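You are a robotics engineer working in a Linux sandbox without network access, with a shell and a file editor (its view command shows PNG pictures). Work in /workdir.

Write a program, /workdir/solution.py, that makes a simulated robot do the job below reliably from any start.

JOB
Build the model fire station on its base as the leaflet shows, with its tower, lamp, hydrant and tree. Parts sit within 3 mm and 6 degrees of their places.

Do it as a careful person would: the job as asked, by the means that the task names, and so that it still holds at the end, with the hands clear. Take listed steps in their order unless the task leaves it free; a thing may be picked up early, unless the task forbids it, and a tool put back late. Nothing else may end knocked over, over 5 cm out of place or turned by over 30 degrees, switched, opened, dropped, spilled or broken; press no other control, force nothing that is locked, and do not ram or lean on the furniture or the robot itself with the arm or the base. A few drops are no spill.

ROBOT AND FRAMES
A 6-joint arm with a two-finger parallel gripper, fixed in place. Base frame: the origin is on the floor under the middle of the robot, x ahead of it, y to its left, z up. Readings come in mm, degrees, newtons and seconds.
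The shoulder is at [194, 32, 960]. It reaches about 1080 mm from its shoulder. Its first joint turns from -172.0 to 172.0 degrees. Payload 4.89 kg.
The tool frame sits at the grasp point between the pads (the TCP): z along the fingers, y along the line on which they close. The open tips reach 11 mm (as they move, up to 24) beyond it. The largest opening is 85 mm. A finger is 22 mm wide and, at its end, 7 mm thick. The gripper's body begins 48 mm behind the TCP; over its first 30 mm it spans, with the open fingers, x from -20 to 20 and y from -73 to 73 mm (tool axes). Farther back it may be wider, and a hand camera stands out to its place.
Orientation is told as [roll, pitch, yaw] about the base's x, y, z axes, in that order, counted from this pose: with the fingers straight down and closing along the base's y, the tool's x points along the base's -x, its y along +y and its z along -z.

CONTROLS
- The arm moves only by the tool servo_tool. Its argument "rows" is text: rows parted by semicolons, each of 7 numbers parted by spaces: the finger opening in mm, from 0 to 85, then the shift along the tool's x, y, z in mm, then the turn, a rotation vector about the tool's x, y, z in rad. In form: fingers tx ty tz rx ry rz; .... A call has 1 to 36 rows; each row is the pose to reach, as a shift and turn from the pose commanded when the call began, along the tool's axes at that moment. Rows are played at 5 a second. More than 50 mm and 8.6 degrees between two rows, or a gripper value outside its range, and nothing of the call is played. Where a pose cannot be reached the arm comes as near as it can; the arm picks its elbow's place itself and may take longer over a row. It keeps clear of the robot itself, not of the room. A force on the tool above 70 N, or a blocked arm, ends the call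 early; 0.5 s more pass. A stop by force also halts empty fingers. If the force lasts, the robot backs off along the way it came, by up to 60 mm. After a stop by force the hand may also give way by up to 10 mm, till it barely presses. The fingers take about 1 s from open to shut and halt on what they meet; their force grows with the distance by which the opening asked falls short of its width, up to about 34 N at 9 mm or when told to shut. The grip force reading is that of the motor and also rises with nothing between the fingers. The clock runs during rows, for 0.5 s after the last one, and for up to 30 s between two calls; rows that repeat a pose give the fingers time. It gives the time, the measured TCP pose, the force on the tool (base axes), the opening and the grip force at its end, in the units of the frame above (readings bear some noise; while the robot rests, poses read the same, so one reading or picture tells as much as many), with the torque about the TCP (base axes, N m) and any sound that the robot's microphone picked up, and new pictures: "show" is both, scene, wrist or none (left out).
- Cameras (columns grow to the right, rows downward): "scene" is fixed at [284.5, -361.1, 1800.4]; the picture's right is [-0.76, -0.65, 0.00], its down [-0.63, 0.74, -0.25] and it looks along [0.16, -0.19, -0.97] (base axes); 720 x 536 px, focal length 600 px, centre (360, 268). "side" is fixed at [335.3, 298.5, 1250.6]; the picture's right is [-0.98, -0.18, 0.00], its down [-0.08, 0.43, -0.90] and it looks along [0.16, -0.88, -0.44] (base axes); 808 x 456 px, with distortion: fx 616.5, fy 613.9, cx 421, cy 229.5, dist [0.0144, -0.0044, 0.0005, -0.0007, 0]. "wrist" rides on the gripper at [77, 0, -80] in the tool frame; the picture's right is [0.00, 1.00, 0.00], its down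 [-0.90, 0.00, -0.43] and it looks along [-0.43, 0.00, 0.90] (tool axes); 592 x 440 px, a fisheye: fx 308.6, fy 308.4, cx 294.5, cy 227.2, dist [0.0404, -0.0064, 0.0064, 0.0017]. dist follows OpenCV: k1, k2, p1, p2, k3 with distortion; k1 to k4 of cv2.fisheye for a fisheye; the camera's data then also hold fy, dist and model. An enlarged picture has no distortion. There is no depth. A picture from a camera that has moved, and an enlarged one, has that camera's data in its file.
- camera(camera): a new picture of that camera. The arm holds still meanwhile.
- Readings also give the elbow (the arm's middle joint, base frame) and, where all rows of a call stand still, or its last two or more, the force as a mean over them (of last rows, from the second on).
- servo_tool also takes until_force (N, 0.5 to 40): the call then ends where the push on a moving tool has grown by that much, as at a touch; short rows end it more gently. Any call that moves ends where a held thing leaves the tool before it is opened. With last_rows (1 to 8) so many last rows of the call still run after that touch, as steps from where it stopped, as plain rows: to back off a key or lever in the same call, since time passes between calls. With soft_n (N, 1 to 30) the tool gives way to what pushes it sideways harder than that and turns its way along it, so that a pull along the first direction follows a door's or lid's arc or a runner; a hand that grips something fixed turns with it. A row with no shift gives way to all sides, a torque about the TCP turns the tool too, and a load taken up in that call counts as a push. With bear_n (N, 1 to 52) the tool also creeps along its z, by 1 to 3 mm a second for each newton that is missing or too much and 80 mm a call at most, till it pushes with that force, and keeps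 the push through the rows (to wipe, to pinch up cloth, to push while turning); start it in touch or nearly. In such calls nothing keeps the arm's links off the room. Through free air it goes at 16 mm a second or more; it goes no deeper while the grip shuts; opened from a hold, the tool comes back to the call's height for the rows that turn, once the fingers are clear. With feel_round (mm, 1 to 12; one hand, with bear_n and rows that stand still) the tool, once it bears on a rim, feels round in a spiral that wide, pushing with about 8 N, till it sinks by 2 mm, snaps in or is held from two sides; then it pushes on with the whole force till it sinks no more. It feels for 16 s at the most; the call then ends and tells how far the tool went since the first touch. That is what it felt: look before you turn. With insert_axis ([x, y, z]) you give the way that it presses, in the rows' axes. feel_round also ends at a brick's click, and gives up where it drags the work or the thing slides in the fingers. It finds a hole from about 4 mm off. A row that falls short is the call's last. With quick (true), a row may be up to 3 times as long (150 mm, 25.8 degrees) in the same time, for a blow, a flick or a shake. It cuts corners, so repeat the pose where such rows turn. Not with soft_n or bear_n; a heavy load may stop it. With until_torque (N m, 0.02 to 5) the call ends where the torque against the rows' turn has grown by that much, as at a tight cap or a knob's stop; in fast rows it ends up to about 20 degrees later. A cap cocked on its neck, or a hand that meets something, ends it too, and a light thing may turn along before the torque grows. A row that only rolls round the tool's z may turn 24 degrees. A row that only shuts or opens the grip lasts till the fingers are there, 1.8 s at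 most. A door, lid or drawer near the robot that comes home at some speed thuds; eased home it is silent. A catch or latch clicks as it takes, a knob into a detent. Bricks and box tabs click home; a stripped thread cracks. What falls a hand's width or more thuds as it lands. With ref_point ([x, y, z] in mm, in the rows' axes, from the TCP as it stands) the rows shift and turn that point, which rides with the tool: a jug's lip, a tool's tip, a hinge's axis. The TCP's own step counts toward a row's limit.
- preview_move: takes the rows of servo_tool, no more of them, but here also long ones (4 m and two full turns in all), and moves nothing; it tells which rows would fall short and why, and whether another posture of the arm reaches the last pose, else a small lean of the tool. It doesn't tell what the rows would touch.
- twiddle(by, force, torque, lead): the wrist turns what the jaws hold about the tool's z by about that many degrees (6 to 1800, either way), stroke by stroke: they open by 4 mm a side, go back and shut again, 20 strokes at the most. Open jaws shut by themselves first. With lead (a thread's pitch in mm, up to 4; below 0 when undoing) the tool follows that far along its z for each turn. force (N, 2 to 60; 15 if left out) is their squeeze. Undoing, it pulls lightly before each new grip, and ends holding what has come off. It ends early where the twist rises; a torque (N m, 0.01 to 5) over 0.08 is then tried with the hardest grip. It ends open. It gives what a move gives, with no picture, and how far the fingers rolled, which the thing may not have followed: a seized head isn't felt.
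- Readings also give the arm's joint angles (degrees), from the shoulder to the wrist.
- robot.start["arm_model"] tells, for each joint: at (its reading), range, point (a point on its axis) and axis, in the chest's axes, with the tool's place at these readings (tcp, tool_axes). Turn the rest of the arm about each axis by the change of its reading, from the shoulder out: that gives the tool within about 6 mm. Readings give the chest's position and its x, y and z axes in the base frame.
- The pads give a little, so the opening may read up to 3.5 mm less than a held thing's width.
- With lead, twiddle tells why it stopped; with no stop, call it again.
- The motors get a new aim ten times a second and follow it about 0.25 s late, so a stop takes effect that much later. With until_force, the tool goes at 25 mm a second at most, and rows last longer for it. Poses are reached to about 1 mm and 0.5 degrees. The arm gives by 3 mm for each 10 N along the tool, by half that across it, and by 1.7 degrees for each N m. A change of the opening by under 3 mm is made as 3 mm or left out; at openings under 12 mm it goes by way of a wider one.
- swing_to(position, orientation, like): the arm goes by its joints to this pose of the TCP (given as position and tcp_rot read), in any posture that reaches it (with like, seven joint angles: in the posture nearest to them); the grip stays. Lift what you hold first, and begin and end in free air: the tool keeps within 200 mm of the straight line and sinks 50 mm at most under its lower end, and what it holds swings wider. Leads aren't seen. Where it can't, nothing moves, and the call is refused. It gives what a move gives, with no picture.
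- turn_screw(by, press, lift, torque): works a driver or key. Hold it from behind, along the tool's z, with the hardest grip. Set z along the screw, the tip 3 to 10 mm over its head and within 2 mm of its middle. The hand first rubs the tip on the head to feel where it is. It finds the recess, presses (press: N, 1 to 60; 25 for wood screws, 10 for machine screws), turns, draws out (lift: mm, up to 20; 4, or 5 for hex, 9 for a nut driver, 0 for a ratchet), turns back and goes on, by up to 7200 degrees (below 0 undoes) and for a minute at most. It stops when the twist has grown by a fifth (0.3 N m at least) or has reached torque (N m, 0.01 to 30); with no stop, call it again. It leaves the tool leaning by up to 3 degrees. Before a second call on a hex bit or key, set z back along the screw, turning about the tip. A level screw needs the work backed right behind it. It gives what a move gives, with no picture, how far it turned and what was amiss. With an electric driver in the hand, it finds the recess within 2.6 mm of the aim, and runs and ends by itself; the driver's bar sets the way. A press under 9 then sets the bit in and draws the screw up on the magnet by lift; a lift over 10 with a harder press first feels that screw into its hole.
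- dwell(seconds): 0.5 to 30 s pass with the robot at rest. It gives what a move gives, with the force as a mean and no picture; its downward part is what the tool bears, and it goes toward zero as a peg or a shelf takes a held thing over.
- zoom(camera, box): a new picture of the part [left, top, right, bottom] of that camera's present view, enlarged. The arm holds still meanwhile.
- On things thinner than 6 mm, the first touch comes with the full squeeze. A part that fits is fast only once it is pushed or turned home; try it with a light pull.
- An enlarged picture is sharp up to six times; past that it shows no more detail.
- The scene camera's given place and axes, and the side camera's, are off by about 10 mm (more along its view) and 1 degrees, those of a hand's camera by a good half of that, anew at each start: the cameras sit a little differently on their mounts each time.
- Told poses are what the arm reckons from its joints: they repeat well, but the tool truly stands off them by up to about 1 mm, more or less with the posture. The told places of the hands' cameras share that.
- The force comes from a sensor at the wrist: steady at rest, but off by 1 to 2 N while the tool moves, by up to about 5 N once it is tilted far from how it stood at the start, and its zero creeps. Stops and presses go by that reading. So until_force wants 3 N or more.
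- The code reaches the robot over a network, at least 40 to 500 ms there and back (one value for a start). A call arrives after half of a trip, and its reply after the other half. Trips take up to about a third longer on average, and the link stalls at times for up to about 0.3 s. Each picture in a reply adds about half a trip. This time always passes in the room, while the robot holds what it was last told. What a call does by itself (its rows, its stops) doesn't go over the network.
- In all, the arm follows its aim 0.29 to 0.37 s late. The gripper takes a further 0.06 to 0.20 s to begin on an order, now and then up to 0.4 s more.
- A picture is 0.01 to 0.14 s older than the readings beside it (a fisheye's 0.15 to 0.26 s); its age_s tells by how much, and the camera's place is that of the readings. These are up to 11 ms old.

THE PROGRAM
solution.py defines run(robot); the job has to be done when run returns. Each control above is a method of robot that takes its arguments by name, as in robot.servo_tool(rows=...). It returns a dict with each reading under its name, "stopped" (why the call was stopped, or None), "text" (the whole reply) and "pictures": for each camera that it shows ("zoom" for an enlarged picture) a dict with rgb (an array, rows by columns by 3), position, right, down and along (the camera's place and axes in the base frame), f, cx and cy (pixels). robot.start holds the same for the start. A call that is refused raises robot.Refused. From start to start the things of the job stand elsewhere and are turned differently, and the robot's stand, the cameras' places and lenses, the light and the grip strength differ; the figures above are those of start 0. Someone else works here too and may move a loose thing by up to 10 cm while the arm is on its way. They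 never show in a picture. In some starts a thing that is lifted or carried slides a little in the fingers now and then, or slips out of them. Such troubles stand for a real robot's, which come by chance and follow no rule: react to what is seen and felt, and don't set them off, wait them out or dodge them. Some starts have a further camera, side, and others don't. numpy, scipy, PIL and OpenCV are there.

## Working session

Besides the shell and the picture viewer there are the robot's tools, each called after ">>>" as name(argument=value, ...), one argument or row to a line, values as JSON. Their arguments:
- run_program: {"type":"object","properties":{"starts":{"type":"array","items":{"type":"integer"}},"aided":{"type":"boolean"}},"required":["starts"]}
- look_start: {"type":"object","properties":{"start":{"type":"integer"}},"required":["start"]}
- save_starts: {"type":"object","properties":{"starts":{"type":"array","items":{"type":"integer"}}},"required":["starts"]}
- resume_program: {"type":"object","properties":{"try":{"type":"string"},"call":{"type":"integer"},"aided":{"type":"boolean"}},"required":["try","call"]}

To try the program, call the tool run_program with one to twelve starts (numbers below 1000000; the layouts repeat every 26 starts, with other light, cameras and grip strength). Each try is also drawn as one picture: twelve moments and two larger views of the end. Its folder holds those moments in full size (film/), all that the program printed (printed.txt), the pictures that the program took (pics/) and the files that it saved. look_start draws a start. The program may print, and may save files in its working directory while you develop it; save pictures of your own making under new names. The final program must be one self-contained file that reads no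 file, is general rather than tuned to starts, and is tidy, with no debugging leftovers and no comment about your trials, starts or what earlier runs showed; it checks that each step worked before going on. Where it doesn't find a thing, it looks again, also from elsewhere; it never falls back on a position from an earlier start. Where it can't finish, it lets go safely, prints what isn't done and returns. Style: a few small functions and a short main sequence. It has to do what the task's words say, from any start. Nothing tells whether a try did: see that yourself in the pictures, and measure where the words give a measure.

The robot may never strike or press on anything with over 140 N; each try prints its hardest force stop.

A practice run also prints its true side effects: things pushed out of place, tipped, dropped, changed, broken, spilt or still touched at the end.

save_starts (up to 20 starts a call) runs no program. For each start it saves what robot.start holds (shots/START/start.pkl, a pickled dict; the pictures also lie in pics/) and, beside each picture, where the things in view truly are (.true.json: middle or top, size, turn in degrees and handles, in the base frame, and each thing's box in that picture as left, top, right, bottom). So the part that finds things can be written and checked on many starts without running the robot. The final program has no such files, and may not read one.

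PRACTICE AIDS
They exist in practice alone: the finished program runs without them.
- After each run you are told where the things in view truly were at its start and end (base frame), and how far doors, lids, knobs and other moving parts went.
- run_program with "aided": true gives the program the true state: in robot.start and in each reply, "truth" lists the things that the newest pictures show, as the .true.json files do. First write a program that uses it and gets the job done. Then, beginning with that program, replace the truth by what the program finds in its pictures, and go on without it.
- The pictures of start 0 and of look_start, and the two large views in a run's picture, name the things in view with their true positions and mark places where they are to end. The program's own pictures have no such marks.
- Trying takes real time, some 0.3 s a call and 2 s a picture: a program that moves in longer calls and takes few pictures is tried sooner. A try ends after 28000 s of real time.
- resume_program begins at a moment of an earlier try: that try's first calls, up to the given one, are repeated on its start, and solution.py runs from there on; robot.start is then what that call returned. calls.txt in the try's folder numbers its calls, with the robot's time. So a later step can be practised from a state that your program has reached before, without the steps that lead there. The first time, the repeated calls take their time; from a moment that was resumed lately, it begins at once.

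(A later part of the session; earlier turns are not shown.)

```bash
cd /workdir; cat src/a_geom.py src/b_kit.py src/c_arm.py
```

```text
"""Builds the model fire station: each part is found by fitting its shape to pictures,
picked, measured again in the fingers, lined up over its place and eased home."""
import copy
import functools
import itertools
import operator

import cv2
import numpy as np
from scipy.spatial import ConvexHull, cKDTree
from scipy.spatial.transform import Rotation


class Trouble(Exception):
    """A step did not work out."""


# ---------------------------------------------------------------- poses (4 x 4, mm, degrees)

def pose(xyz=(0, 0, 0), roll=0, pitch=0, yaw=0):
    T = np.eye(4)
    T[:3, :3] = Rotation.from_euler("xyz", [roll, pitch, yaw], degrees=True).as_matrix()
    T[:3, 3] = xyz
    return T


def twist(x):
    """The pose for a shift and a rotation vector."""
    T = np.eye(4)
    T[:3, :3], T[:3, 3] = cv2.Rodrigues(np.array(x[3:6], float))[0], x[:3]
    return T


def untwist(T):
    return np.r_[T[:3, 3], Rotation.from_matrix(T[:3, :3]).as_rotvec()]


def apply(T, points):
    return np.asarray(points) @ T[:3, :3].T + T[:3, 3]


def moved(T, shift):
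    T = T.copy()
    T[:3, 3] += shift
    return T


def unit(v):
    return v / (np.linalg.norm(v, axis=-1, keepdims=True) + 1e-12)


def wrap(angle, period=360):
    return (angle + period / 2) % period - period / 2


def heading(T):
    return np.degrees(np.arctan2(T[1, 0], T[0, 0]))


def lean(T):
    return np.degrees(np.arccos(np.clip(T[2, 2], -1, 1)))


inv, norm, first = np.linalg.inv, np.linalg.norm, operator.itemgetter(0)
UP = np.array([0., 0., 1.])
RANDOM = np.random.default_rng(0)


# ---------------------------------------------------------------- shapes

def block(colour, size, heights, at=(0, 0), taper=1):
    """A box (or a tapering one) as a list of one convex solid."""
    return [(colour, np.array([[at[0] + i * k * size[0] / 2, at[1] + j * k * size[1] / 2, z]
                               for z, k in zip(heights, (1, taper)) for i in (-1, 1) for j in (-1, 1)]))]


def turned(colour, *profiles, at=(0, 0)):
    """One convex solid of revolution for each profile (radius, height, radius, height, ...)."""
    angles = np.arange(20) * np.pi / 10
    return [(colour, np.array([[at[0] + r * np.cos(a), at[1] + r * np.sin(a), z]
                               for r, z in np.reshape(profile, (-1, 2)) for a in angles]))
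            for profile in profiles]


class Shape:
    """A union of convex solids, with points along its edges and over its skin."""

    def __init__(self, solids, spacing=1.5, per_edge=1):
        hulls = [ConvexHull(corners) for _, corners in solids]
        planes = [np.unique(h.equations.round(6), axis=0) for h in hulls]
        self.solids, self.planes = solids, np.vstack(planes)
        self.starts = np.cumsum([0] + [len(p) for p in planes[:-1]])
        self.owner = np.repeat(np.arange(len(hulls)), [len(p) for p in planes])
        self.colours = np.array([colour for colour, _ in solids])
        self.corners = np.vstack([corners for _, corners in solids])
        self.low, self.high = self.corners.min(0), self.corners.max(0)
        self.middle = (self.low + self.high) / 2
        self.radius = norm(self.corners - self.middle, axis=1).max()
        self.edges = np.stack([row for h in hulls for row in self.edge_points(h, spacing, per_edge)], axis=1)
        skins = [self.skin_points(h, 2 * spacing) for h in hulls]
        skin, colours = np.vstack(skins), np.repeat(self.colours, [len(s) for s in skins])
        outside = self.distance(skin[:, :3] + .05 * skin[:, 3:]) > 0
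        self.skin, self.normals, self.skin_colours = skin[outside, :3], skin[outside, 3:], colours[outside]

    @staticmethod
    def edge_points(hull, spacing, least):
        """Rows of (point, direction, normal of one face, normal of the other)."""
        normals = hull.equations[:, :3]
        for face, side in np.argwhere(hull.neighbors > np.arange(len(normals))[:, None]):
            other = hull.neighbors[face, side]
            a, b = hull.points[np.delete(hull.simplices[face], side)]
            if normals[face] @ normals[other] < .9999 and norm(b - a) > .22:
                count = max(least, round(norm(b - a) / spacing))
                for k in range(count):
                    yield a + (b - a) * (k + .5) / count, unit(b - a), normals[face], normals[other]

    @staticmethod
    def skin_points(hull, spacing):
        """Rows of (point, normal), spread evenly over the faces."""
        a, b, c = hull.points[hull.simplices].transpose(1, 0, 2)
        area = np.cumsum(norm(np.cross(b - a, c - a), axis=1)) / 2 / spacing ** 2
        k = np.arange(area[-1])
        face, u, v = np.searchsorted(area, k), np.sqrt(k * .7549 % 1)[:, None], (k * .5698 % 1)[:, None]
        return np.c_[a[face] * (1 - u) + u * (b[face] * v + c[face] * (1 - v)), hull.equations[face, :3]]

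    def samples(self, count):
        """Some points of the skin, with their normals and colours."""
        some = np.random.default_rng(0).permutation(len(self.skin))[:count]
        return self.skin[some], self.normals[some], self.skin_colours[some]

    def distance(self, points):
        """About how far each point is from the shape; below 0 inside."""
        points = np.vstack([points.T, np.ones(len(points))])
        return np.min([(planes @ points).max(0) for planes in np.split(self.planes, self.starts[1:])], axis=0)

    def cast(self, eye, rays):
        """How far each ray from the eye runs before it meets the shape, and the plane it meets."""
        slope = rays @ self.planes[:, :3].T + 1e-12
        reach = -(self.planes[:, :3] @ eye + self.planes[:, 3]) / slope
        enter = np.maximum.reduceat(np.where(slope < 0, reach, 0), self.starts, axis=1)
        leave = np.minimum.reduceat(np.where(slope > 0, reach, 1e6), self.starts, axis=1)
        depth = np.where((0 < enter) & (enter < leave), enter, 1e6)
        met = (reach == depth.min(1)[:, None]) & (self.owner == depth.argmin(1)[:, None])
        return depth.min(1), met.argmax(1)

    def outline(self, eye):
        """The edge points that show from the eye, their directions, and the colours left and right."""
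        point, along, one, two = self.edges
        facing = [((eye - point) * n).sum(1) > 0 for n in (one, two)]
        keep = (facing[0] != facing[1]) | (facing[0] & ((one * two).sum(1) < .8))
        point, along = point[keep], along[keep]
        aside = .12 * unit(np.cross(point - eye, along))
        (d1, p1), (d2, p2) = (self.cast(eye, unit(point + s * aside - eye)) for s in (-1, 1))
        c1, c2 = (np.where(d < 1e5, self.colours[self.owner[p]], "") for d, p in ((d1, p1), (d2, p2)))
        differs = (c1 != c2) | (abs(d1 - d2) > 3) | ((self.planes[p1, :3] * self.planes[p2, :3]).sum(1) < .8)
        keep = differs & (abs(np.minimum(d1, d2) - norm(point - eye, axis=1)) < 2.5)
        keep &= ~np.isin(np.where(d1 < d2, c1, c2), ("dull", "table"))
        return point[keep], along[keep], *(np.where(c == "dull", "", c)[keep] for c in (c1, c2))


# ---------------------------------------------------------------- the kit

DECK, SEAT, POST = 19.4, 20, 84                        # the base's plate, where parts rest on it, the posts above it
LEFT, RIGHT, FRONT, BACK = -105.1, 35.1, -15, 62.2   # lines of the posts on the base
TOWER, TREE, HYDRANT, LAMP = (92.05, 42), (96, -44), (44, -62), (-112, -60)   # the pegs
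MIDDLE, BAYS = (LEFT + RIGHT) / 2, ((3 * LEFT + RIGHT) / 4, (LEFT + 3 * RIGHT) / 4)
BOARD, PLATE = (880, 340, 8), (256, 164)
ROUND = 15                                             # the period that stands for "any turn"
ON_END, ON_SIDE, UPSIDE_DOWN = pose(pitch=90), pose(roll=90), pose(roll=180)


class Thing:
    """period: the turn after which it looks the same. falls: how it can lie when it is not upright.
    It belongs at the pose seat on the thing on, and goes depth mm onto its peg or into its slots."""

    def __init__(self, name, shape, period=360, grips=(), falls=(), on=None, seat=None, depth=0, windows=None):
        self.name, self.shape, self.period, self.grips, self.rests = name, shape, period, grips, [pose(), *falls]
        self.turns = np.array([pose(yaw=yaw) for yaw in range(0, 360, period)])
        self.on, self.seat, self.depth, self.windows = on, seat, depth, windows
        self.pose, self.built, self.tries = None, on is None, 0

    def corners(self):
        return apply(self.pose, self.shape.corners)

    def laid(self, rest, spot, yaw):
        """The pose at which it rests that way with its middle above the spot."""
        T = pose(yaw=yaw) @ rest @ pose(-self.shape.middle)
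        return moved(T, spot - UP * apply(T, self.shape.corners)[:, 2].min())

    def levelled(self, T, floor):
        """The pose nearest T at which it stands or lies level on the floor."""
        rest = min((rest @ turn for rest in self.rests for turn in self.turns), key=lambda R: round(lean(T @ inv(R))))
        middle = apply(T, self.shape.middle)
        return self.laid(rest, np.r_[middle[:2], floor(middle)], heading(T @ inv(rest)))


def grip(point, width, bite, **turn):
    """A way to hold a part: the pads close on the point, along y unless turned, their tips bite mm past it."""
    return pose(point, **turn), width, bite


def make_board():
    solids = block("dark", np.subtract(BOARD[:2], 3), (-.3, 0)) + block("dull", BOARD[:2], (-BOARD[2], -.3))
    return Thing("board", Shape(solids + block("table", np.add(BOARD[:2], 70), (-9, -BOARD[2])), 4), 180)


def make_leaflet():
    """The room that the leaflet on its stand takes up behind the board, in the board's axes."""
    corners = [(x, y, z) for x in (-310, 310) for y, z in ((200, -8), (395, 262), (395, -8))]
    return Thing("leaflet", Shape([("dull", np.array(corners))], 6))


def make_holder(T):
    holder = Thing("holder", Shape(block("tan", (36, 6), (0, 11), (0, 6.5)) + block("tan", (36, 6), (0, 11), (0, -6.5))))
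    holder.pose = T
    return holder


def post(x, y, height, slots):
    solids = block("cream", (13.1, 13.1), (DECK, DECK + height), (x, y))
    for (dx, dy), side in itertools.product(slots, (-5, 5)):
        solids += block("cream", (4.9, 3.1) if dx else (3.1, 4.9), (DECK, DECK + height),
                        (x + 9 * dx + side * dy, y + 9 * dy + side * dx))
    return solids


def make_base():
    solids = block("dull", PLATE, (0, DECK - .3)) + block("paving", (250.4, 158.4), (DECK - .3, DECK))
    solids += block("lawn", (56.1, 64.1), (DECK - .2, DECK + .1), (94.1, -44.1))
    for x in BAYS:
        solids += block("road", (52, 55.1), (DECK - .2, DECK + .1), (x, -50.5))
        solids += block("yellow", (1.9, 46.2), (DECK, DECK + .2), (x, -51))
    for (x, dx), (y, dy) in itertools.product(((LEFT, 1), (RIGHT, -1)), ((FRONT, 1), (BACK, -1))):
        solids += post(x, y, POST, [(dx, 0), (0, dy)])
    solids += post(MIDDLE, FRONT, 52, [(1, 0), (-1, 0)]) + block("cream", (13.6, 13.6), (DECK, DECK + 9.1), TOWER)
    for at, z, radius, shank, tip, height in (
            ((LEFT, FRONT), DECK + POST, 2.8, 2.9, 1.3, 5.8), ((RIGHT, BACK), DECK + POST, 2.8, 2.9, 1.3, 5.8),
            (TREE, DECK, 4.05, 5.6, 2.5, 8), (HYDRANT, DECK, 2.1, 3.5, 1, 6), (LAMP, DECK, 3.1, 5, 1.5, 8.2)):
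        solids += turned("cream", (radius, z, radius, z + shank, tip, z + height), at=at)
    return Thing("base", Shape(solids, 2))


def make_wall(base, name, at, yaw, colour, length, height, bite, window_columns, window_height):
    """Walls are held by their faces; the grips across their edges are for one that lies flat."""
    along = 0, length / 2 - 24, 24 - length / 2
    grips = [grip((x, 0, z), 6, bite) for z in (height - bite, bite) for x in along]
    grips += [grip((0, 3, height - 22), length, 4.5, yaw=turn) for turn in (90, -90) if length < 80]
    grips += [grip((x, 3, height / 2 - .15), height, 4.5, roll=turn) for x in along for turn in (90, -90)]
    windows = [block(colour, (7, .1), (window_height - 3, window_height + 3), at)[0]
               for at in itertools.product(window_columns, (-3, 3))]
    return Thing(name, Shape(block(colour, (length, 5.9), (0, height - .3)), per_edge=16), 180, grips,
                 [ON_END, ON_SIDE, UPSIDE_DOWN], base, pose(at + SEAT * UP, yaw=yaw), POST - at[2], Shape(windows, .7))


def make_walls(base):
    side, short, door = (FRONT + BACK) / 2, ("brick", 63, 84, 16, (-4, 4), 33), ("red", 56, 52, 13, (-16, -5.5, 5.5, 16), 42)
    return [make_wall(base, "long wall", (MIDDLE, BACK, 0), 0, "brick", 126, 84, 16, (-38, 0, 38), 33),
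            make_wall(base, "left wall", (LEFT, side, 0), 90, *short),
            make_wall(base, "right wall", (RIGHT, side, 0), 90, *short),
            make_wall(base, "left door", (BAYS[0], FRONT, 0), 0, *door),
            make_wall(base, "right door", (BAYS[1], FRONT, 0), 0, *door),
            make_wall(base, "name wall", (MIDDLE, FRONT, 52), 0, "brick", 126, 32, 9, (-28, 0, 28), 6)]


def make_roof(base):
    solids = block("slate", (162, 98.6), (0, 8.2)) + block("slate", (67, 25.5), (8.2, 23.5))
    solids += block("slate", (69.5, 27.3), (23.5, 25))
    for side in (-1, 1):
        solids += block("cream", (163.15, 3.45), (4.6, 8.3), (0, side * 48.3))
        solids += block("cream", (3.45, 100.05), (4.6, 8.3), (side * 79.85, 0))
    return Thing("roof", Shape(solids, 2), 180, [grip((0, 0, 18), 28, 8), grip((0, 0, 18), 69.8, 8, yaw=90)],
                 [UPSIDE_DOWN], base, pose((MIDDLE, (FRONT + BACK) / 2, SEAT + POST)), 6)


def make_tower(base):
    solids = block("cream", (38, 38), (0, 7.6)) + block("brick", (38, 38), (7.6, 98.4))
    solids += block("cream", (38, 38), (98.4, 103.6)) + block("cream", (11.5, 11.5), (103.6, 110.2))
    tower = Thing("tower", Shape(solids), 90, [grip((0, 0, 85), 38, 13)], [ON_SIDE], base, pose((*TOWER, SEAT)), 9.2)
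    solids = block("white", (34, 34), (0, 8.05)) + block("white", (34, 34), (25.5, 30.1))
    solids += block("cream", (11.4, 11.4), (30.1, 36.8))
    for at in itertools.product((-13.75, 13.75), repeat=2):
        solids += block("white", (5.4, 5.4), (8.05, 25.5), at)
    belfry = Thing("belfry", Shape(solids, 1), 90, [grip((0, 0, 17), 34, 14)], [ON_SIDE, UPSIDE_DOWN],
                   tower, pose((0, 0, 104.2)), 7)
    solids = block("teal", (39.9, 39.9), (0, 9)) + block("teal", (37.9, 37.9), (9, 34.9), taper=.04)
    solids += turned("dull", (.8, 34.9, 1.9, 36.3, .4, 40.4))
    spire = Thing("spire", Shape(solids, 1), 90, [grip((x, 0, 6), 40, 4.7) for x in (0, 9, -9)], [pose(roll=122)],
                  belfry, pose((0, 0, 30.5)), 7)
    return [tower, belfry, spire]


def make_street(base):
    tree = turned("brown", (11.2, 0, 11.2, 2.5), (6.5, 2.5, 6.5, 11, 3.5, 16), (3.5, 16, 3.5, 24))
    tree += turned("green", (8, 23, 15, 28, 18.2, 38, 17, 50, 12.8, 60, 8.1, 66, 4.05, 69.5))
    hydrant = turned("yellow", (6.6, 0, 6.6, 1.3), (5.1, 1.3, 5.1, 10.7), (6.3, 10.7, 6.3, 11.8),
                     (4.6, 11.8, 3.1, 15.2), (1.15, 15.2, 1.15, 17))
    lamp = turned("blue", (8.6, 0, 8.6, 2.4), (5.65, 2.4, 5.65, 10.9, 2.3, 14.1), (2.3, 14.1, 1.8, 49.9),
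                  (7.05, 63, 7.05, 63.8, .5, 68.8)) + turned("cream", (2.3, 49.9, 6.05, 52.4, 6.05, 63))
    return [Thing(name, shape, ROUND, [hold], [pose(roll=roll)], base, pose((*peg, SEAT)), depth)
            for name, shape, hold, roll, peg, depth in (
                ("tree", Shape(tree, 1), grip((0, 0, 40), 34.3, 18), 79, TREE, 8),
                ("hydrant", Shape(hydrant, .7), grip((0, 0, 10), 12, 8), 91, HYDRANT, 6),
                ("lamp", Shape(lamp, .8), grip((0, 0, 58), 13, 16), 91, LAMP, 8.2))]


# ---------------------------------------------------------------- the arm

DOWN = pose(pitch=180)   # the tool with its fingers straight down
OPEN, STRETCH = 85, 808  # the widest opening; the most that is asked of the arm from shoulder to wrist


def tips(opening):
    """How far the finger tips reach past the tool's point."""
    return np.sqrt(57.15 ** 2 - (opening / 2 - 5.5) ** 2) - 33.15


@functools.lru_cache(None)
def hand(opening):
    """The gripper and its camera, in the tool's axes."""
    tip, span = tips(opening), 130 + opening / 4
    solids = block("dull", (40, span), (-95, -54)) + block("dull", (80, 80), (-150, -68))
    solids += block("dull", (25, 40), (-110, -60), (-47.5, 0)) + block("dull", (65, 32), (-115, -68), (72.5, 0))
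    for side, (wide, thick, gap, heights) in itertools.product((-1, 1), (
            (22, 7.5, opening, (tip - 8, tip)), (22, 14, opening, (tip - 38, tip - 8)),
            (39, 36, opening, (tip - 55, tip - 36)), (40, span / 2 - 4, 8, (-55, tip - 52)))):
        solids += block("dull", (wide, thick), heights, (0, side * (gap + thick) / 2))
    return Shape(solids, 20, 9)


def camera_pose(picture):
    T = pose(picture["position"])
    T[:3, :3] = Rotation.from_matrix(np.c_[picture["right"], picture["down"], picture["along"]]).as_matrix()
    return T


class Arm:
    """Keeps the pose last asked for (aim) and the pose last read (tool)."""

    def __init__(self, robot):
        self.robot, self.lens, self.mounts = robot, robot.start["pictures"]["wrist"], []
        self.shoulder = np.add(robot.start["chest position"], robot.start["arm_model"]["point"][0])
        self.read(robot.start)
        self.aim, self.opening = self.tool, OPEN

    def read(self, reply):
        """The camera's place is told more finely than the tool's, so it is preferred."""
        self.tool, self.width = pose(reply["position"], *reply["tcp_rot"]) @ DOWN, reply["grip_width"]
        self.squeeze = reply["grasp_force"]
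        self.holding = self.squeeze > 6 and self.width > 2
        self.force = np.array(reply["ft_force"])  # DEV
        if "wrist" in reply.get("pictures", {}):
            camera = camera_pose(reply["pictures"]["wrist"])
            self.mounts.append(untwist(inv(self.tool) @ camera))
            self.mount = twist(np.median(self.mounts[:12], axis=0))
            self.tool = camera @ inv(self.mount)

    def joints(self, T):
        """Swing, how far out and up the wrist is from the shoulder, and the wrist's three angles."""
        x, y, _ = apply(T, (0, 0, -242)) - self.shoulder
        swing = np.degrees(np.arctan2(y, x) - np.arcsin(min(1, 134 / np.hypot(x, y))))
        local = inv(pose(self.shoulder, yaw=swing)) @ T @ DOWN
        pitch, roll, spin = Rotation.from_matrix(local[:3, :3]).as_euler("YXZ")
        out, _, up = apply(local, (0, 0, 242))
        return np.r_[swing, out - 100 * np.cos(pitch), up + 100 * np.sin(pitch), np.degrees([pitch, roll, spin])]

    def frames(self, q):
        """The two wrist frames and the tool for such joints."""
        inner = pose(self.shoulder, yaw=q[0]) @ pose((q[1], 134, q[2]), pitch=q[3])
        outer = inner @ pose((100, 0, 0), roll=q[4])
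        return inner, outer, outer @ pose((0, 0, -242), yaw=q[5]) @ DOWN

    def reaches(self, T):
        swing, out, up, pitch, roll, spin = self.joints(T)
        return (-100 < swing < 60 and out > 130 and 190 < np.hypot(out, up) < STRETCH
                and -70 < pitch < 48 and abs(roll) < 55 and abs(spin) < 170)

    def links(self, T):
        """Middles of balls, 60 mm in radius, that cover the wrist and the end of the forearm."""
        inner, outer, _ = self.frames(self.joints(T))
        return np.vstack([apply(inner, [(-20, 0, 0), (40, 0, 0), (0, -60, 0), (0, -110, 0), (0, -150, 0)]),
                          apply(outer, [(0, 0, 20), (0, 0, -40), (0, 0, -90)])])

    def raised(self, q, ceiling, load=()):
        """The joints that lift hand and load above the ceiling, drawn in where the arm is too short for that."""
        body = np.vstack([hand(OPEN).corners, hand(0).corners, *load])
        up = q[2] + max(0, ceiling - apply(self.frames(q)[2], body)[:, 2].min())
        return np.r_[q[0], min(q[1], np.sqrt((STRETCH + 3) ** 2 - up ** 2)), up, q[3:]]

    def play(self, poses, **options):
        """Runs through the poses. False if the arm was stopped or fell short."""
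        for k in range(0, len(poses), 36):
            batch = poses[k:k + 36]
            rows = [" ".join(f"{v:.5f}" for v in (self.opening, *untwist(inv(self.aim) @ T))) for T in batch]
            reply = self.robot.servo_tool(rows=";".join(rows), **options)
            self.read(reply)
            if reply["stopped"] or "out of reach" in reply["text"] or norm((self.tool - batch[-1])[:3, 3]) > 8:
                self.aim = self.tool
                return False
            drift = untwist(inv(batch[-1]) @ self.tool) * ("until_force" not in options)
            self.aim = batch[-1] @ twist(drift / 4)
        return True

    def grip(self, opening, **options):
        self.opening = min(opening, OPEN)
        self.play([self.aim] * 3, **options)

    def clasp(self, width):
        """Closes on a part of that width. Some are brittle, so all but the walls get the lightest firm grip."""
        self.grip(width + 4)
        for opening in [width - 2.4, width - 5.5, width - 8.6] if width > 9 else [0]:
            self.grip(opening, show="wrist")
            if self.squeeze > 9:
                break
        return self.holding and abs(self.width - width) < 3.5

    def slide(self, goal, step=20, **options):
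        """A straight move, step mm a row."""
        way = untwist(inv(self.aim) @ goal)
        count = int(max(norm(way[:3]) / step, norm(way[3:]) / .1)) + 1
        return self.play([self.aim @ twist(way * min(1, k / count)) for k in range(1, count + 2)], **options)

    def travel(self, goal, ceiling, load=()):
        """Up, across with the hand and its load above the ceiling, and down to the goal."""
        start, end = self.joints(self.aim), self.joints(goal)
        corners = [start, *(self.raised(q, ceiling, load) for q in np.linspace(start, end, 12)), end]
        fine = [self.frames(q)[2] for a, b in zip(corners, corners[1:]) for q in np.linspace(a, b, 40)]
        rows = [self.aim]
        for k, (T, following) in enumerate(zip(fine, fine[1:])):
            step = untwist(inv(rows[-1]) @ following)
            if k in (39, len(fine) - 40):
                rows += [T, T]
            elif norm(step[:3]) > 42 or norm(step[3:]) > .14:
                rows.append(T)
        if not self.play(rows[1:] + [goal] * 2, show="wrist"):
            raise Trouble("the arm was stopped on its way, or lost what it held")

    def settle(self, goal, error, tries=10):
        """The arm lands a little off each time; lands anew until error(tool) is below 1."""
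        self.slide(goal, show="wrist")
        for attempt in range(tries):
            if error(self.tool) < 1 + attempt / tries:
                return
            away = apply(pose(yaw=self.joints(goal)[0]), (1, 1, 1))
            aside = moved(goal, 3 * away) @ twist(np.r_[0, 0, 0, .02 * away @ goal[:3, :3]])
            self.play([aside, aside, goal, goal], show="wrist")
```

```bash
cd /workdir; cat src/d_vision.py src/f_bench.py
```

```text
# ---------------------------------------------------------------- pictures

PALETTE = {   # log(red / green), log(blue / green) and log(brightness) with the board as grey, and their spreads
    "dark": (0, 0, 3.8, .04, .05, .4), "road": (.02, -.01, 4.46, .03, .04, .2),
    "slate": (-.07, .06, 4.5, .025, .035, .3), "paving": (.03, -.08, 4.9, .02, .03, .25),
    "white": (.01, -.05, 5.05, .02, .03, .45), "table": (.04, -.115, 5.15, .03, .04, .25),
    "cream": (.05, -.16, 4.9, .03, .06, .45), "tan": (.2, -.35, 4.6, .06, .1, .4),
    "brown": (.23, -.25, 3.8, .05, .08, .3), "brick": (.44, -.22, 4.35, .16, .09, .4),
    "red": (1.05, -.17, 4.5, .25, .18, .5), "yellow": (.19, -1.1, 4.9, .07, .4, .45),
    "green": (-.4, -.63, 4.3, .08, .12, .35), "lawn": (-.23, -.55, 4.6, .06, .1, .25),
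    "teal": (-.58, -.14, 4.55, .12, .06, .35), "blue": (-.35, .33, 4.4, .14, .1, .4)}


def likeness(rgb):
    """For each colour of the palette, from 0 to 1, how well it explains the pixels beside the one that does best."""
    red, green, blue = np.moveaxis(np.log(rgb + 4), -1, 0)
    features = red - green, blue - green, np.maximum(np.maximum(red, green), blue)
    misfit = np.array([4 + sum(((f - c[k]) / c[k + 3]) ** 2 for k, f in enumerate(features))
                       for c in PALETTE.values()])
    return dict(zip(PALETTE, (misfit.min(0) / misfit) ** 2))


def suits(colours, likenesses):
    """The likeness of each row of pixels to the colour named for that row."""
    result = np.zeros_like(likenesses["dark"])
    for colour in set(colours) & set(PALETTE):
        result[colours == colour] = likenesses[colour][colours == colour]
    return result


def in_sight(eye, points, screens):
    """Which points are not behind one of the screens (shape, pose)."""
    rays, depth = unit(points - eye), norm(points - eye, axis=1)
    seen = np.ones(len(points), bool)
    for shape, T in screens:
        near = seen & (norm(np.cross(apply(T, shape.middle) - eye, rays), axis=1) < shape.radius)
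        if near.any():
            seen[near] = shape.cast(apply(inv(T), eye), rays[near] @ T[:3, :3])[0] > depth[near] - 1.5
    return seen


class View:
    """An undistorted picture, the camera's pose, and where the hand was."""

    def __init__(self, picture, arm, gain, correction=np.eye(4), scale=1):
        self.pose = camera_pose(picture) @ correction
        self.f, self.centre = picture["f"] * scale, np.array([picture["cx"], picture["cy"]]) - .5
        self.image = cv2.GaussianBlur(np.float32(picture["rgb"] * gain), (0, 0), .9)
        self.hand = hand(round(arm.width)), arm.tool

    @property
    def eye(self):
        return self.pose[:3, 3]

    def pixels(self, points):
        local = (points - self.eye) @ self.pose[:3, :3]
        return np.float32(local[..., :2] / np.maximum(local[..., 2:], 1) * self.f + self.centre)

    def sample(self, points):
        return cv2.remap(self.image, self.pixels(points), None, cv2.INTER_LINEAR, borderMode=cv2.BORDER_REPLICATE)

    def shows(self, points, things):
        """Which points are in the picture and not behind the hand or one of the things."""
        pixels = self.pixels(points)
        seen = ((pixels > 3) & (pixels < np.subtract(self.image.shape[1::-1], 4))).all(1)
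        seen[seen] = in_sight(self.eye, points[seen], [self.hand] + [(t.shape, t.pose) for t in things])
        return seen

    def skin(self, shape, T, others):
        """What the picture holds where the shape should show, the colours due there, and the share not hidden."""
        points, normals, colours = shape.samples(400)
        points = apply(T, points)
        front = (normals @ T[:3, :3].T * unit(self.eye - points)).sum(1) * (colours != "dull") > .15
        front[front] = in_sight(self.eye, points[front], [(shape, T)])
        seen = front & self.shows(points, others)
        return self.sample(points[None])[0, seen], colours[seen], seen.sum() / max(1, front.sum())

    def evidence(self, colours, others):
        """For each colour a map that is above 0 where it shows, below where not, and 0 on known things."""
        free = np.ones(self.image.shape[:2], np.float32)
        for shape, T in [self.hand] + [(t.shape, t.pose) for t in others]:
            for corners in (apply(T, corners) for _, corners in shape.solids):
                if ((corners - self.eye) @ self.pose[:3, 2]).min() > 1:
                    outline = cv2.convexHull(np.int32(self.pixels(corners)))
                    cv2.polylines(cv2.fillConvexPoly(free, outline, 0), [outline], True, 0, 4)
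        likenesses = likeness(self.image)
        return {colour: (likenesses[colour] - .45) * free for colour in colours}


# ---------------------------------------------------------------- finding shapes in pictures

def anneal(merit, tries, steps, keep):
    """Breeds ever closer variants of the best tries; gives the best of all."""
    for scale in (1, .7, .45, .25, .12, .06):
        best = tries[np.argsort(-merit(tries))[:keep]]
        tries = np.vstack([best, RANDOM.choice(best, 500) + RANDOM.normal(size=(500, len(steps))) * steps * scale])
    return tries[np.argmax(merit(tries))]


def search(shape, views, others, floor, allowed, rest=np.eye(4), tilt=0):
    """By colours alone, the rough pose of a shape that rests that way on the floor, give or take the tilt; or None."""
    points, normals, colours = shape.samples(160)
    rest = rest @ pose(-shape.middle)
    points, normals, height = apply(rest, points), normals @ rest[:3, :3].T, -apply(rest, shape.corners)[:, 2].min()
    names = sorted(sorted(set(colours) & set(PALETTE)), key=lambda name: -np.sum(colours == name))
    maps, spots = [view.evidence(names, others) for view in views], []
    for view, evidence in zip(views, maps):
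        pixels = (np.argwhere(evidence[names[0]] > .4)[:, ::-1] - view.centre) / view.f
        rays = np.c_[pixels, np.ones(len(pixels))] @ view.pose[:3, :3].T
        spots.append(view.eye + rays * (floor(view.eye) + height - view.eye[2]) / rays[:, 2:])
    spots = np.vstack(spots)[allowed(np.vstack(spots))]

    def unpack(tries):
        """A try is x, y, the rise above the floor and three angles."""
        return (tries[..., :3] + UP * (floor(tries[..., :3]) + height)[..., None],
                Rotation.from_euler("XYZ", tries[..., 3:], degrees=True).as_matrix())

    def merit(tries):
        (middles, turns), total = unpack(tries), 0
        at, facing = points @ turns.transpose(0, 2, 1) + middles[:, None], normals @ turns.transpose(0, 2, 1)
        for view, evidence in zip(views, maps):
            pixels, area = view.pixels(at), (facing @ unit(view.eye - middles)[..., None])[..., 0].clip(0)
            for name in names:
                found = cv2.remap(evidence[name], np.ascontiguousarray(pixels[:, colours == name]), None, 0)
                total += (found * area[:, colours == name]).sum(1)
        return total - 1e3 * (~allowed(middles) | (abs(tries[:, 2]) > tilt))

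    if len(spots):
        tries = np.c_[RANDOM.choice(spots, 2500)[:, :2], np.zeros((2500, 3)), RANDOM.uniform(0, 360, 2500)]
        T = np.eye(4)
        T[:3, 3], T[:3, :3] = unpack(anneal(merit, tries, [shape.radius / 5] * 2 + [tilt / 2, tilt, tilt, 12], 25))
        return T @ rest


def slopes(frame, points, across):
    """How far each point goes across its edge for a shift and a turn in the frame."""
    return np.c_[across @ frame[:3, :3], np.cross(points - frame[:3, 3], across) @ frame[:3, :3]]


class Edges:
    """For each point of a shape's outline, how much a line across it looks like that edge, step by step."""
    STEPS = np.arange(-14, 15)

    def __init__(self, shape, T, views, others, reach):
        rows = [self.scan(shape, T, view, others, reach) for view in views]
        self.points, self.across, self.step, self.by_camera, g, suited = map(np.concatenate, zip(*rows))
        peaks = (g >= np.roll(g, 1, 1)) & (g > np.roll(g, -1, 1)) & (g > 2) & (abs(self.STEPS) < 13)
        self.contrast, self.strength = g, peaks * g / (g + 6) * (.15 + .85 * suited)

    def scan(self, shape, T, view, others, reach):
        points, along, left, right = shape.outline(apply(inv(T), view.eye))
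        seen = view.shows(apply(T, points), others)
        points, along, left, right = apply(T, points[seen]), along[seen] @ T[:3, :3].T, left[seen], right[seen]
        across, pixel = unit(np.cross(points - view.eye, along)), norm(points - view.eye, axis=1) / view.f
        step = np.maximum(reach / 12, pixel / 2)
        lines = points[:, None] + (step[:, None] * self.STEPS)[..., None] * across[:, None]
        contrast = suited = np.ones(lines.shape[:2])
        if seen.any():
            rgb = sum(view.sample(lines + (k * pixel[:, None] * along)[:, None]) for k in (-1.5, 0, 1.5)) / 3
            contrast, likenesses = 2 * norm(np.gradient(rgb, axis=1), axis=2), likeness(rgb)
            for own, other, anchor in ((left, right, 4), (right, left, 0)):
                side = np.where((own == "")[:, None], 1 - .7 * suits(other, likenesses), suits(own, likenesses))
                suited = suited * cv2.filter2D(side, -1, (np.arange(5) != anchor)[None] / 4, anchor=(anchor, 0))
        by_lens = -((points - view.eye) @ view.pose[:3, 2]) * (across @ view.pose[:3, 2])
        return points, across, step, np.c_[-slopes(view.pose, points, across), by_lens], contrast, suited

    def nearest(self, expected):
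        """The offset of the edge that best suits each expected one, and its weight."""
        reach = np.maximum(.8, 3 * self.step)
        near = np.exp(-((self.step[:, None] * self.STEPS - expected[:, None]) / reach[:, None]) ** 2)
        rows, best = np.arange(len(near)), (self.strength * near).argmax(1)
        a, b, c = (self.contrast[rows, best + k] for k in (-1, 0, 1))
        offset = (self.STEPS[best] + np.clip((a - c) / (a - 2 * b + c - 1e-6), -1, 1) / 2) * self.step
        return offset, self.strength[rows, best] / (1 + (2 * (offset - expected) / reach) ** 2) ** 2

    def best_change(self, slope, doubt):
        """The change of pose, within about the doubt, that lays most of the outline on edges."""
        strength = cv2.GaussianBlur(self.strength, (7, 1), 1)
        rows = RANDOM.permutation(len(strength))[:600]

        def merit(tries):
            bins = np.clip(np.rint(tries @ slope[rows].T / self.step[rows]).astype(int) + 14, 0, 28)
            return strength[rows, bins].sum(1) * np.exp(-((tries / doubt) ** 2).sum(1) / 100)

        steps = np.minimum(doubt, 4 * np.median(self.step) / np.sqrt((slope ** 2).mean(0) + 1e-9))
        return anneal(merit, np.zeros((1, len(doubt))), steps, 8)


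def spread(x, y, z, roll, pitch, yaw):
    return np.r_[x, y, z, np.radians([roll, pitch, yaw])] + 1e-6


def fit(shape, T, views, others, doubt, reach, pivot=None, camera_doubt=(1e-7,) * 7):
    """The pose near T at which the shape's outline lies on the pictures' edges, and how well it does (0 to 1).
    doubt tells how far T may be off about the pivot, or else about its middle.
    With camera_doubt (mount and lens), the views are corrected too."""
    frame = pose(apply(T, shape.middle)) if pivot is None else pivot
    doubt, total, quality = np.r_[doubt, camera_doubt], np.zeros(13), 0
    for reach in [reach / 2.2 ** k for k in range(5) if reach / 2.2 ** k > 1.5] + [1, 1]:
        edges = Edges(shape, T, views, others, reach)
        if len(edges.points) < 8:
            return T, 0
        slope = np.c_[slopes(frame, edges.points, edges.across), edges.by_camera]
        x = edges.best_change(slope, doubt) if reach > 1 else np.zeros(13)
        for _ in range(6):
            offset, weight = edges.nearest(slope @ x)
            weighted = slope.T * weight / (.4 ** 2 + (2 * edges.step) ** 2)
            x = np.linalg.solve(weighted @ slope + np.diag(doubt ** -2), weighted @ offset - total / doubt ** 2)
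        T, total, quality = frame @ twist(x[:6]) @ inv(frame) @ T, total + x, np.minimum(5 * weight, 1).mean()
        for view in views:
            view.pose, view.f = view.pose @ twist(x[6:12]), view.f * (1 + x[12])
    return T, quality


def colour_match(shape, T, views, others):
    """How well the shape's colours show at this pose (0 to 1), and how much of it is in the best of the views."""
    rgb, colours, shown = zip(*(view.skin(shape, T, others) for view in views))
    match = suits(np.concatenate(colours), likeness(np.concatenate(rgb)))
    return match.sum() / max(1, len(match)), max(shown)


# ---------------------------------------------------------------- the bench: what stands where

SIGHT = unit(np.array([-.3, 0, .95]))   # a line of sight of the hand's camera that is clear of the fingers
TABLE = 740                             # about the height of a work table; the board's is measured
HEADROOM = 125                          # above the board: higher than any loose part
FAINT, LIKELY, CERTAIN = .1, .4, .66    # scores of a match


def over(thing, size, points, margin=0):
    return (abs(apply(inv(thing.pose), points)[..., :2]) < np.divide(size[:2], 2) + margin).all(-1)


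class Bench:
    def __init__(self, robot):
        self.robot, self.arm = robot, Arm(robot)
        self.gain, self.correction, self.scale = 1, np.eye(4), 1
        self.board, self.base, self.fixtures = make_board(), make_base(), [make_leaflet()]
        self.walls = make_walls(self.base)
        self.parts = [*self.walls, make_roof(self.base), *make_tower(self.base), *make_street(self.base)]

    def things(self, *but):
        return [t for t in (self.base, *self.parts, *self.fixtures) if t.pose is not None and t not in but]

    def put(self, thing, T):
        """Notes a thing's pose; what is built onto it goes along."""
        for part in self.parts:
            if part.built and part.on is thing:
                self.put(part, T @ inv(thing.pose) @ part.pose)
        thing.pose = T

    def ground(self, points, margin=0):
        """The height of the board or the table under the points."""
        return self.board.pose[2, 3] - BOARD[2] * ~over(self.board, BOARD, points, margin)

    def floor(self, points):
        """The same, with the base's plate."""
        return np.where(over(self.base, PLATE, points), self.base.pose[2, 3] + SEAT, self.ground(points))

    def cloud(self, things):
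        return cKDTree(np.vstack([apply(t.pose, np.vstack([t.shape.skin, t.shape.edges[0][::2]])) for t in things]))

    def gap(self, T, opening, cloud):
        """The room between a cloud of points and the hand and wrist."""
        shape, links = hand(opening), self.arm.links(T)
        near = cloud.data
        for axis in (2, 0, 1):
            along = near @ T[:3, axis] - T[:3, 3] @ T[:3, axis]
            near = near[(along > shape.low[axis] - 20) & (along < shape.high[axis] + 20)]
        near = apply(inv(T), near)
        return min(shape.distance(near).min(initial=20), cloud.query(links)[0].min() - 60,
                   (links[:, 2] - self.ground(links)).min() - 60)

    def ceiling(self):
        tops = [t.corners()[:, 2].max() + 25 for t in self.things(*self.fixtures)]
        return max([self.board.pose[2, 3] + HEADROOM] + tops)

    def travel(self, goal, load=()):
        self.arm.travel(goal, self.ceiling(), load)

    def approach(self, goal, load=()):
        """Travels to above the goal, then goes down feeling for anything in the way."""
        high = self.arm.frames(self.arm.raised(self.arm.joints(goal), self.ceiling(), load))[2]
        self.travel(high, load)
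        if norm((high - goal)[:3, 3]) > 1 and not self.arm.slide(goal, until_force=8, show="wrist"):
            raise Trouble("something was in the way")

    def withdraw(self):
        """Sets down what is still held, and rises clear of everything."""
        arm = self.arm
        if arm.holding:
            arm.slide(moved(arm.aim, -250 * UP), 2, until_force=5)
            arm.grip(arm.width + 10)
        arm.slide(arm.frames(arm.raised(arm.joints(arm.aim), self.ceiling()))[2], 30)
        arm.opening = OPEN

    def look(self, points, margin=15):
        """An enlarged picture from the hand's camera that holds the points."""
        lens, local = self.arm.lens, apply(inv(self.arm.tool @ self.arm.mount @ self.correction), points)
        angle = np.arctan2(norm(local[:, :2], axis=1), local[:, 2])[:, None]
        pixels = unit(local[:, :2]) * angle * (1 + lens["dist"][0] * angle ** 2) * lens["f"] + (lens["cx"], lens["cy"])
        full, margin = np.array(lens["rgb"].shape[1::-1]), margin * lens["f"] / norm(local, axis=1).min()
        low, high = np.clip(pixels.min(0) - margin, 0, full), np.clip(pixels.max(0) + margin, 0, full)
        size = int(np.clip(max(high - low), 100, full[1]))
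        left, top = (int(v) for v in np.clip((low + high - size) / 2, 0, full - size))
        reply = self.robot.zoom(camera="wrist", box=[left, top, left + size, top + size])
        return View(reply["pictures"]["zoom"], self.arm, self.gain, self.correction, self.scale)

    def vantage(self, points, normals, distance, screens=(), taken=(), slant=25):
        """A free pose of the tool from which the points show well, and from another side than in the views taken."""
        arm, middle, choices = self.arm, points.mean(0), []
        swing = arm.joints(pose(middle) @ DOWN)[0]
        for yaw, pitch, roll, extra in itertools.product(range(-165, 180, 30), (-40, -20, 0, 20, 45),
                                                         (0, -30, 30), (0, 50)):
            T = pose((0, 0, 0), roll, pitch, swing + yaw) @ DOWN
            sight = apply(T, SIGHT)
            eye = middle - (distance + extra) * sight
            T = moved(T, eye - apply(T, arm.mount[:3, 3]))
            if arm.reaches(T) and apply(T, hand(OPEN).corners)[:, 2].min() > self.board.pose[2, 3] + HEADROOM:
                cost = (norm(arm.joints(T)[3:] - arm.joints(arm.aim)[3:]) / 150 + extra / 100
                        + abs(np.degrees(np.arccos(-sight[2])) - slant) / 25 - 4 * abs(normals @ sight).mean()
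                        + sum(4 * np.exp(-norm(unit(middle - view.eye) - sight) ** 2 / .25) for view in taken))
                choices.append((cost, eye, T))
        best, cloud = (np.inf, None), self.cloud(self.things())
        for cost, eye, T in sorted(choices, key=first):
            if cost < best[0] and self.gap(T, OPEN, cloud) > 15:
                hidden = np.mean(~in_sight(eye, points, [(t.shape, t.pose) for t in screens]))
                best = min(best, (cost + 5 * hidden, T), key=first)
        if best[1] is None:
            raise Trouble("there is no place to look from")
        return best[1]

    def inspect(self, thing, count=2, distance=220):
        """Close pictures of a thing from several sides."""
        (points, normals, _), T, views = thing.shape.samples(100), thing.pose, []
        for _ in range(count):
            self.travel(self.vantage(apply(T, points), normals @ T[:3, :3].T, distance, self.things(thing), views))
            views.append(self.look(thing.corners()))
        return views

    def overview(self, slant=5):
        """Pictures of the whole board from high above."""
        views = []
        for x in (300, 100, -100, -300):
            patch = apply(self.board.pose, [(x + i, j - 15, 0) for i in (-230, 230) for j in (-230, 230)])
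            self.travel(self.vantage(patch, UP, 370, slant=slant))
            views.append(self.look(patch, 0))
        return views

    def refine(self, thing, T, views, floor):
        """A score and the exact pose for a rough one; the thing rests level unless the pictures say otherwise."""
        shape, others = thing.shape, self.things(thing)

        def scored(start, doubt, reach):
            self.put(thing, start)
            T, quality = fit(shape, start, views, others, doubt, reach)
            corners = apply(T, shape.corners)
            sunk = (self.ground(corners, -4) - corners[:, 2]).max() > 3
            return quality * colour_match(shape, T, views, others)[0] * (not sunk), T

        tilt = 1 if thing is self.base else 8
        score, T = scored(T, spread(5, 5, 4, tilt, tilt, 10), 8)
        return max((score - .08, T), scored(thing.levelled(T, floor), spread(5, 5, .2, 0, 0, 5), 6), key=first)

    def guesses(self, thing, views, floor, wrong):
        """Rough poses: where the thing was, where it belongs, then level or leaning anywhere but at the wrong spots."""
        def allowed(points):
            far = [norm(points - spot, axis=1) > thing.shape.radius for spot in wrong]
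            return over(self.board, BOARD, points, 90) & np.all(far, axis=0)

        others = [t for t in self.things(thing) if not (t.built and thing is self.base)]
        yield thing.pose
        if thing.on and thing.on.pose is not None:
            yield thing.on.pose @ thing.seat
        for tilt, masked in ((0, others), (7, others), (7, others[1:]), (20, others), (30, others[1:])):
            for rest in thing.rests[:3]:
                yield search(thing.shape, views, masked, floor, allowed, rest, tilt)

    def find(self, thing, views, least=LIKELY):
        """Searches the views for a thing, upright or fallen. Notes its pose if it is there."""
        best, wrong, floor = (least, thing.pose), [], self.ground if thing is self.base else self.floor
        for T in self.guesses(thing, views, floor, wrong):
            if T is not None:
                score, T = self.refine(thing, T, views, floor)
                best = max(best, (score - .04 * (best[0] > least), T), key=first)
                if score > CERTAIN:
                    break
                if colour_match(thing.shape, T, views, self.things(thing))[0] < .4:
                    wrong.append(apply(T, thing.shape.middle))
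        self.put(thing, best[1])
        log("find", thing.name, len(views), "%.2f" % best[0], best[0] > least and (fmt(thing.pose), off(thing)))  # DEV
        return best[0] > least

    def find_top(self, wall, views):
        """A wall's outline is the same both ways up; its windows tell which end is the top."""
        flipped = wall.pose @ pose(2 * wall.shape.middle, roll=180)
        here, there = (np.vstack([view.skin(wall.windows, T, self.things())[0] for view in views]).sum(0)
                       for T in (wall.pose, flipped))
        log("top", wall.name, "%.2f %.2f" % (here[0] / (here[1] + 1), there[0] / (there[1] + 1)))  # DEV
        if here[0] * there[1] > 1.15 * here[1] * there[0]:   # redder where the windows should be
            wall.pose = flipped

    def locate(self, thing):
        """Measures a thing from close by."""
        if thing.pose is None:
            raise Trouble(f"the {thing.name} was not found")
        views = self.inspect(thing, 2 if lean(thing.pose) < 10 else 3)
        keep(self, thing, views)  # DEV
        if not self.find(thing, views):
            thing.pose = thing.pose if thing.built else None
            raise Trouble(f"the {thing.name} is not where it was")
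        if thing.windows:
            self.find_top(thing, views)

    def take_stock(self, views):
        """Checks that each part is where it was, and searches for the others; the surest are settled first."""
        keep(self, None, views)  # DEV
        for part in self.things(self.base, *self.fixtures):
            match, shown = colour_match(part.shape, part.pose, views, self.things(part))
            log("stock", part.name, "%.2f %.2f" % (match, shown))  # DEV
            if shown > .5 and match < (.25 if part.built else .5):
                part.pose = None
            part.built &= part.pose is not None and part.on.built
        by_size = sorted(self.parts, key=lambda part: -np.prod(part.shape.high + 10))
        for least, part in itertools.product((CERTAIN, LIKELY, FAINT), by_size):
            if part.pose is None:
                self.find(part, views, least)


# ---------------------------------------------------------------- the first survey

def balance(images):
    """Gains that give the light table top its usual colour."""
    return np.array([165, 158, 142]) / np.percentile(np.vstack([i.reshape(-1, 3) for i in images]), 85, axis=0)


def find_board(bench):
    """Finds the board roughly with the fixed camera, then gives pictures of it from the hand's."""
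    board, scene, bench.gain = bench.board, bench.robot.start["pictures"]["scene"], 1
    T = search(board.shape, [View(scene, bench.arm, balance([scene["rgb"]]))], [], lambda points: np.array(TABLE),
               lambda points: norm(points[:, :2], axis=1) < 1200)
    if T is None:
        raise Trouble("the work board was not found")
    board.pose = bench.fixtures[0].pose = T @ pose(yaw=180 * (T[:2, 1] @ T[:2, 3] < 0))
    views = bench.overview()
    bench.gain = balance([view.image for view in views])
    for view in views:
        view.image *= bench.gain
    log("rough board", fmt(board.pose))  # DEV
    for reach in (140, 50):
        board.pose, quality = fit(board.shape, board.pose, views, [], spread(50, 50, 0, 0, 0, 5), reach)
        log("board", fmt(board.pose), quality)  # DEV
    grey = np.vstack([rgb[colours == "dark"] for rgb, colours, _ in (v.skin(board.shape, board.pose, []) for v in views)])
    for view in views:
        view.image *= 52 / np.median(grey, axis=0)
    bench.gain *= 52 / np.median(grey, axis=0)
    bench.fixtures[0].pose = board.pose
    log("gain", bench.gain)  # DEV
    return views


def calibrate(bench, views):
    """Measures the base from all round, and with it the lens and how the camera sits on the hand."""
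    base, board = bench.base, bench.board
    guesses = [search(base.shape, views, [], bench.ground, lambda points: over(board, BOARD, points))
               for _ in range(3)]
    if guesses[0] is None:
        return False
    base.pose = max(guesses, key=lambda T: colour_match(base.shape, T, views, []))
    near = bench.inspect(base, 5, 270)
    told, f = near[0].pose, near[0].f
    base.pose, quality = fit(base.shape, base.pose, near + views, [], spread(8, 8, 8, .05, .05, 4), 24,
                             camera_doubt=np.r_[spread(7, 7, 9, .7, .7, .7), .005])
    worst = min(fit(base.shape, base.pose, [view], [], spread(0, 0, 0, 0, 0, 0), 1)[1] for view in near)
    log("calibrated", fmt(inv(told) @ near[0].pose), near[0].f / f, "base", fmt(base.pose), "%.2f %.2f" % (worst, quality))  # DEV
    if quality < .68 or worst < .55:
        return False
    bench.correction, bench.scale, board.pose[2, 3] = inv(told) @ near[0].pose, near[0].f / f, base.pose[2, 3]
    board.pose = bench.fixtures[0].pose = fit(board.shape, board.pose, views, [base], spread(9, 9, 0, 0, 0, 2), 24)[0]
    log("board", fmt(board.pose), off(board))  # DEV
    return True


def survey(bench):
    for _ in range(4):
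        views = find_board(bench)
        if calibrate(bench, views):
            bench.take_stock(views)
            bench.fixtures += [make_holder(wall.pose) for wall in bench.walls if wall.pose is not None]
            return
    raise Trouble("the base was not found")
```

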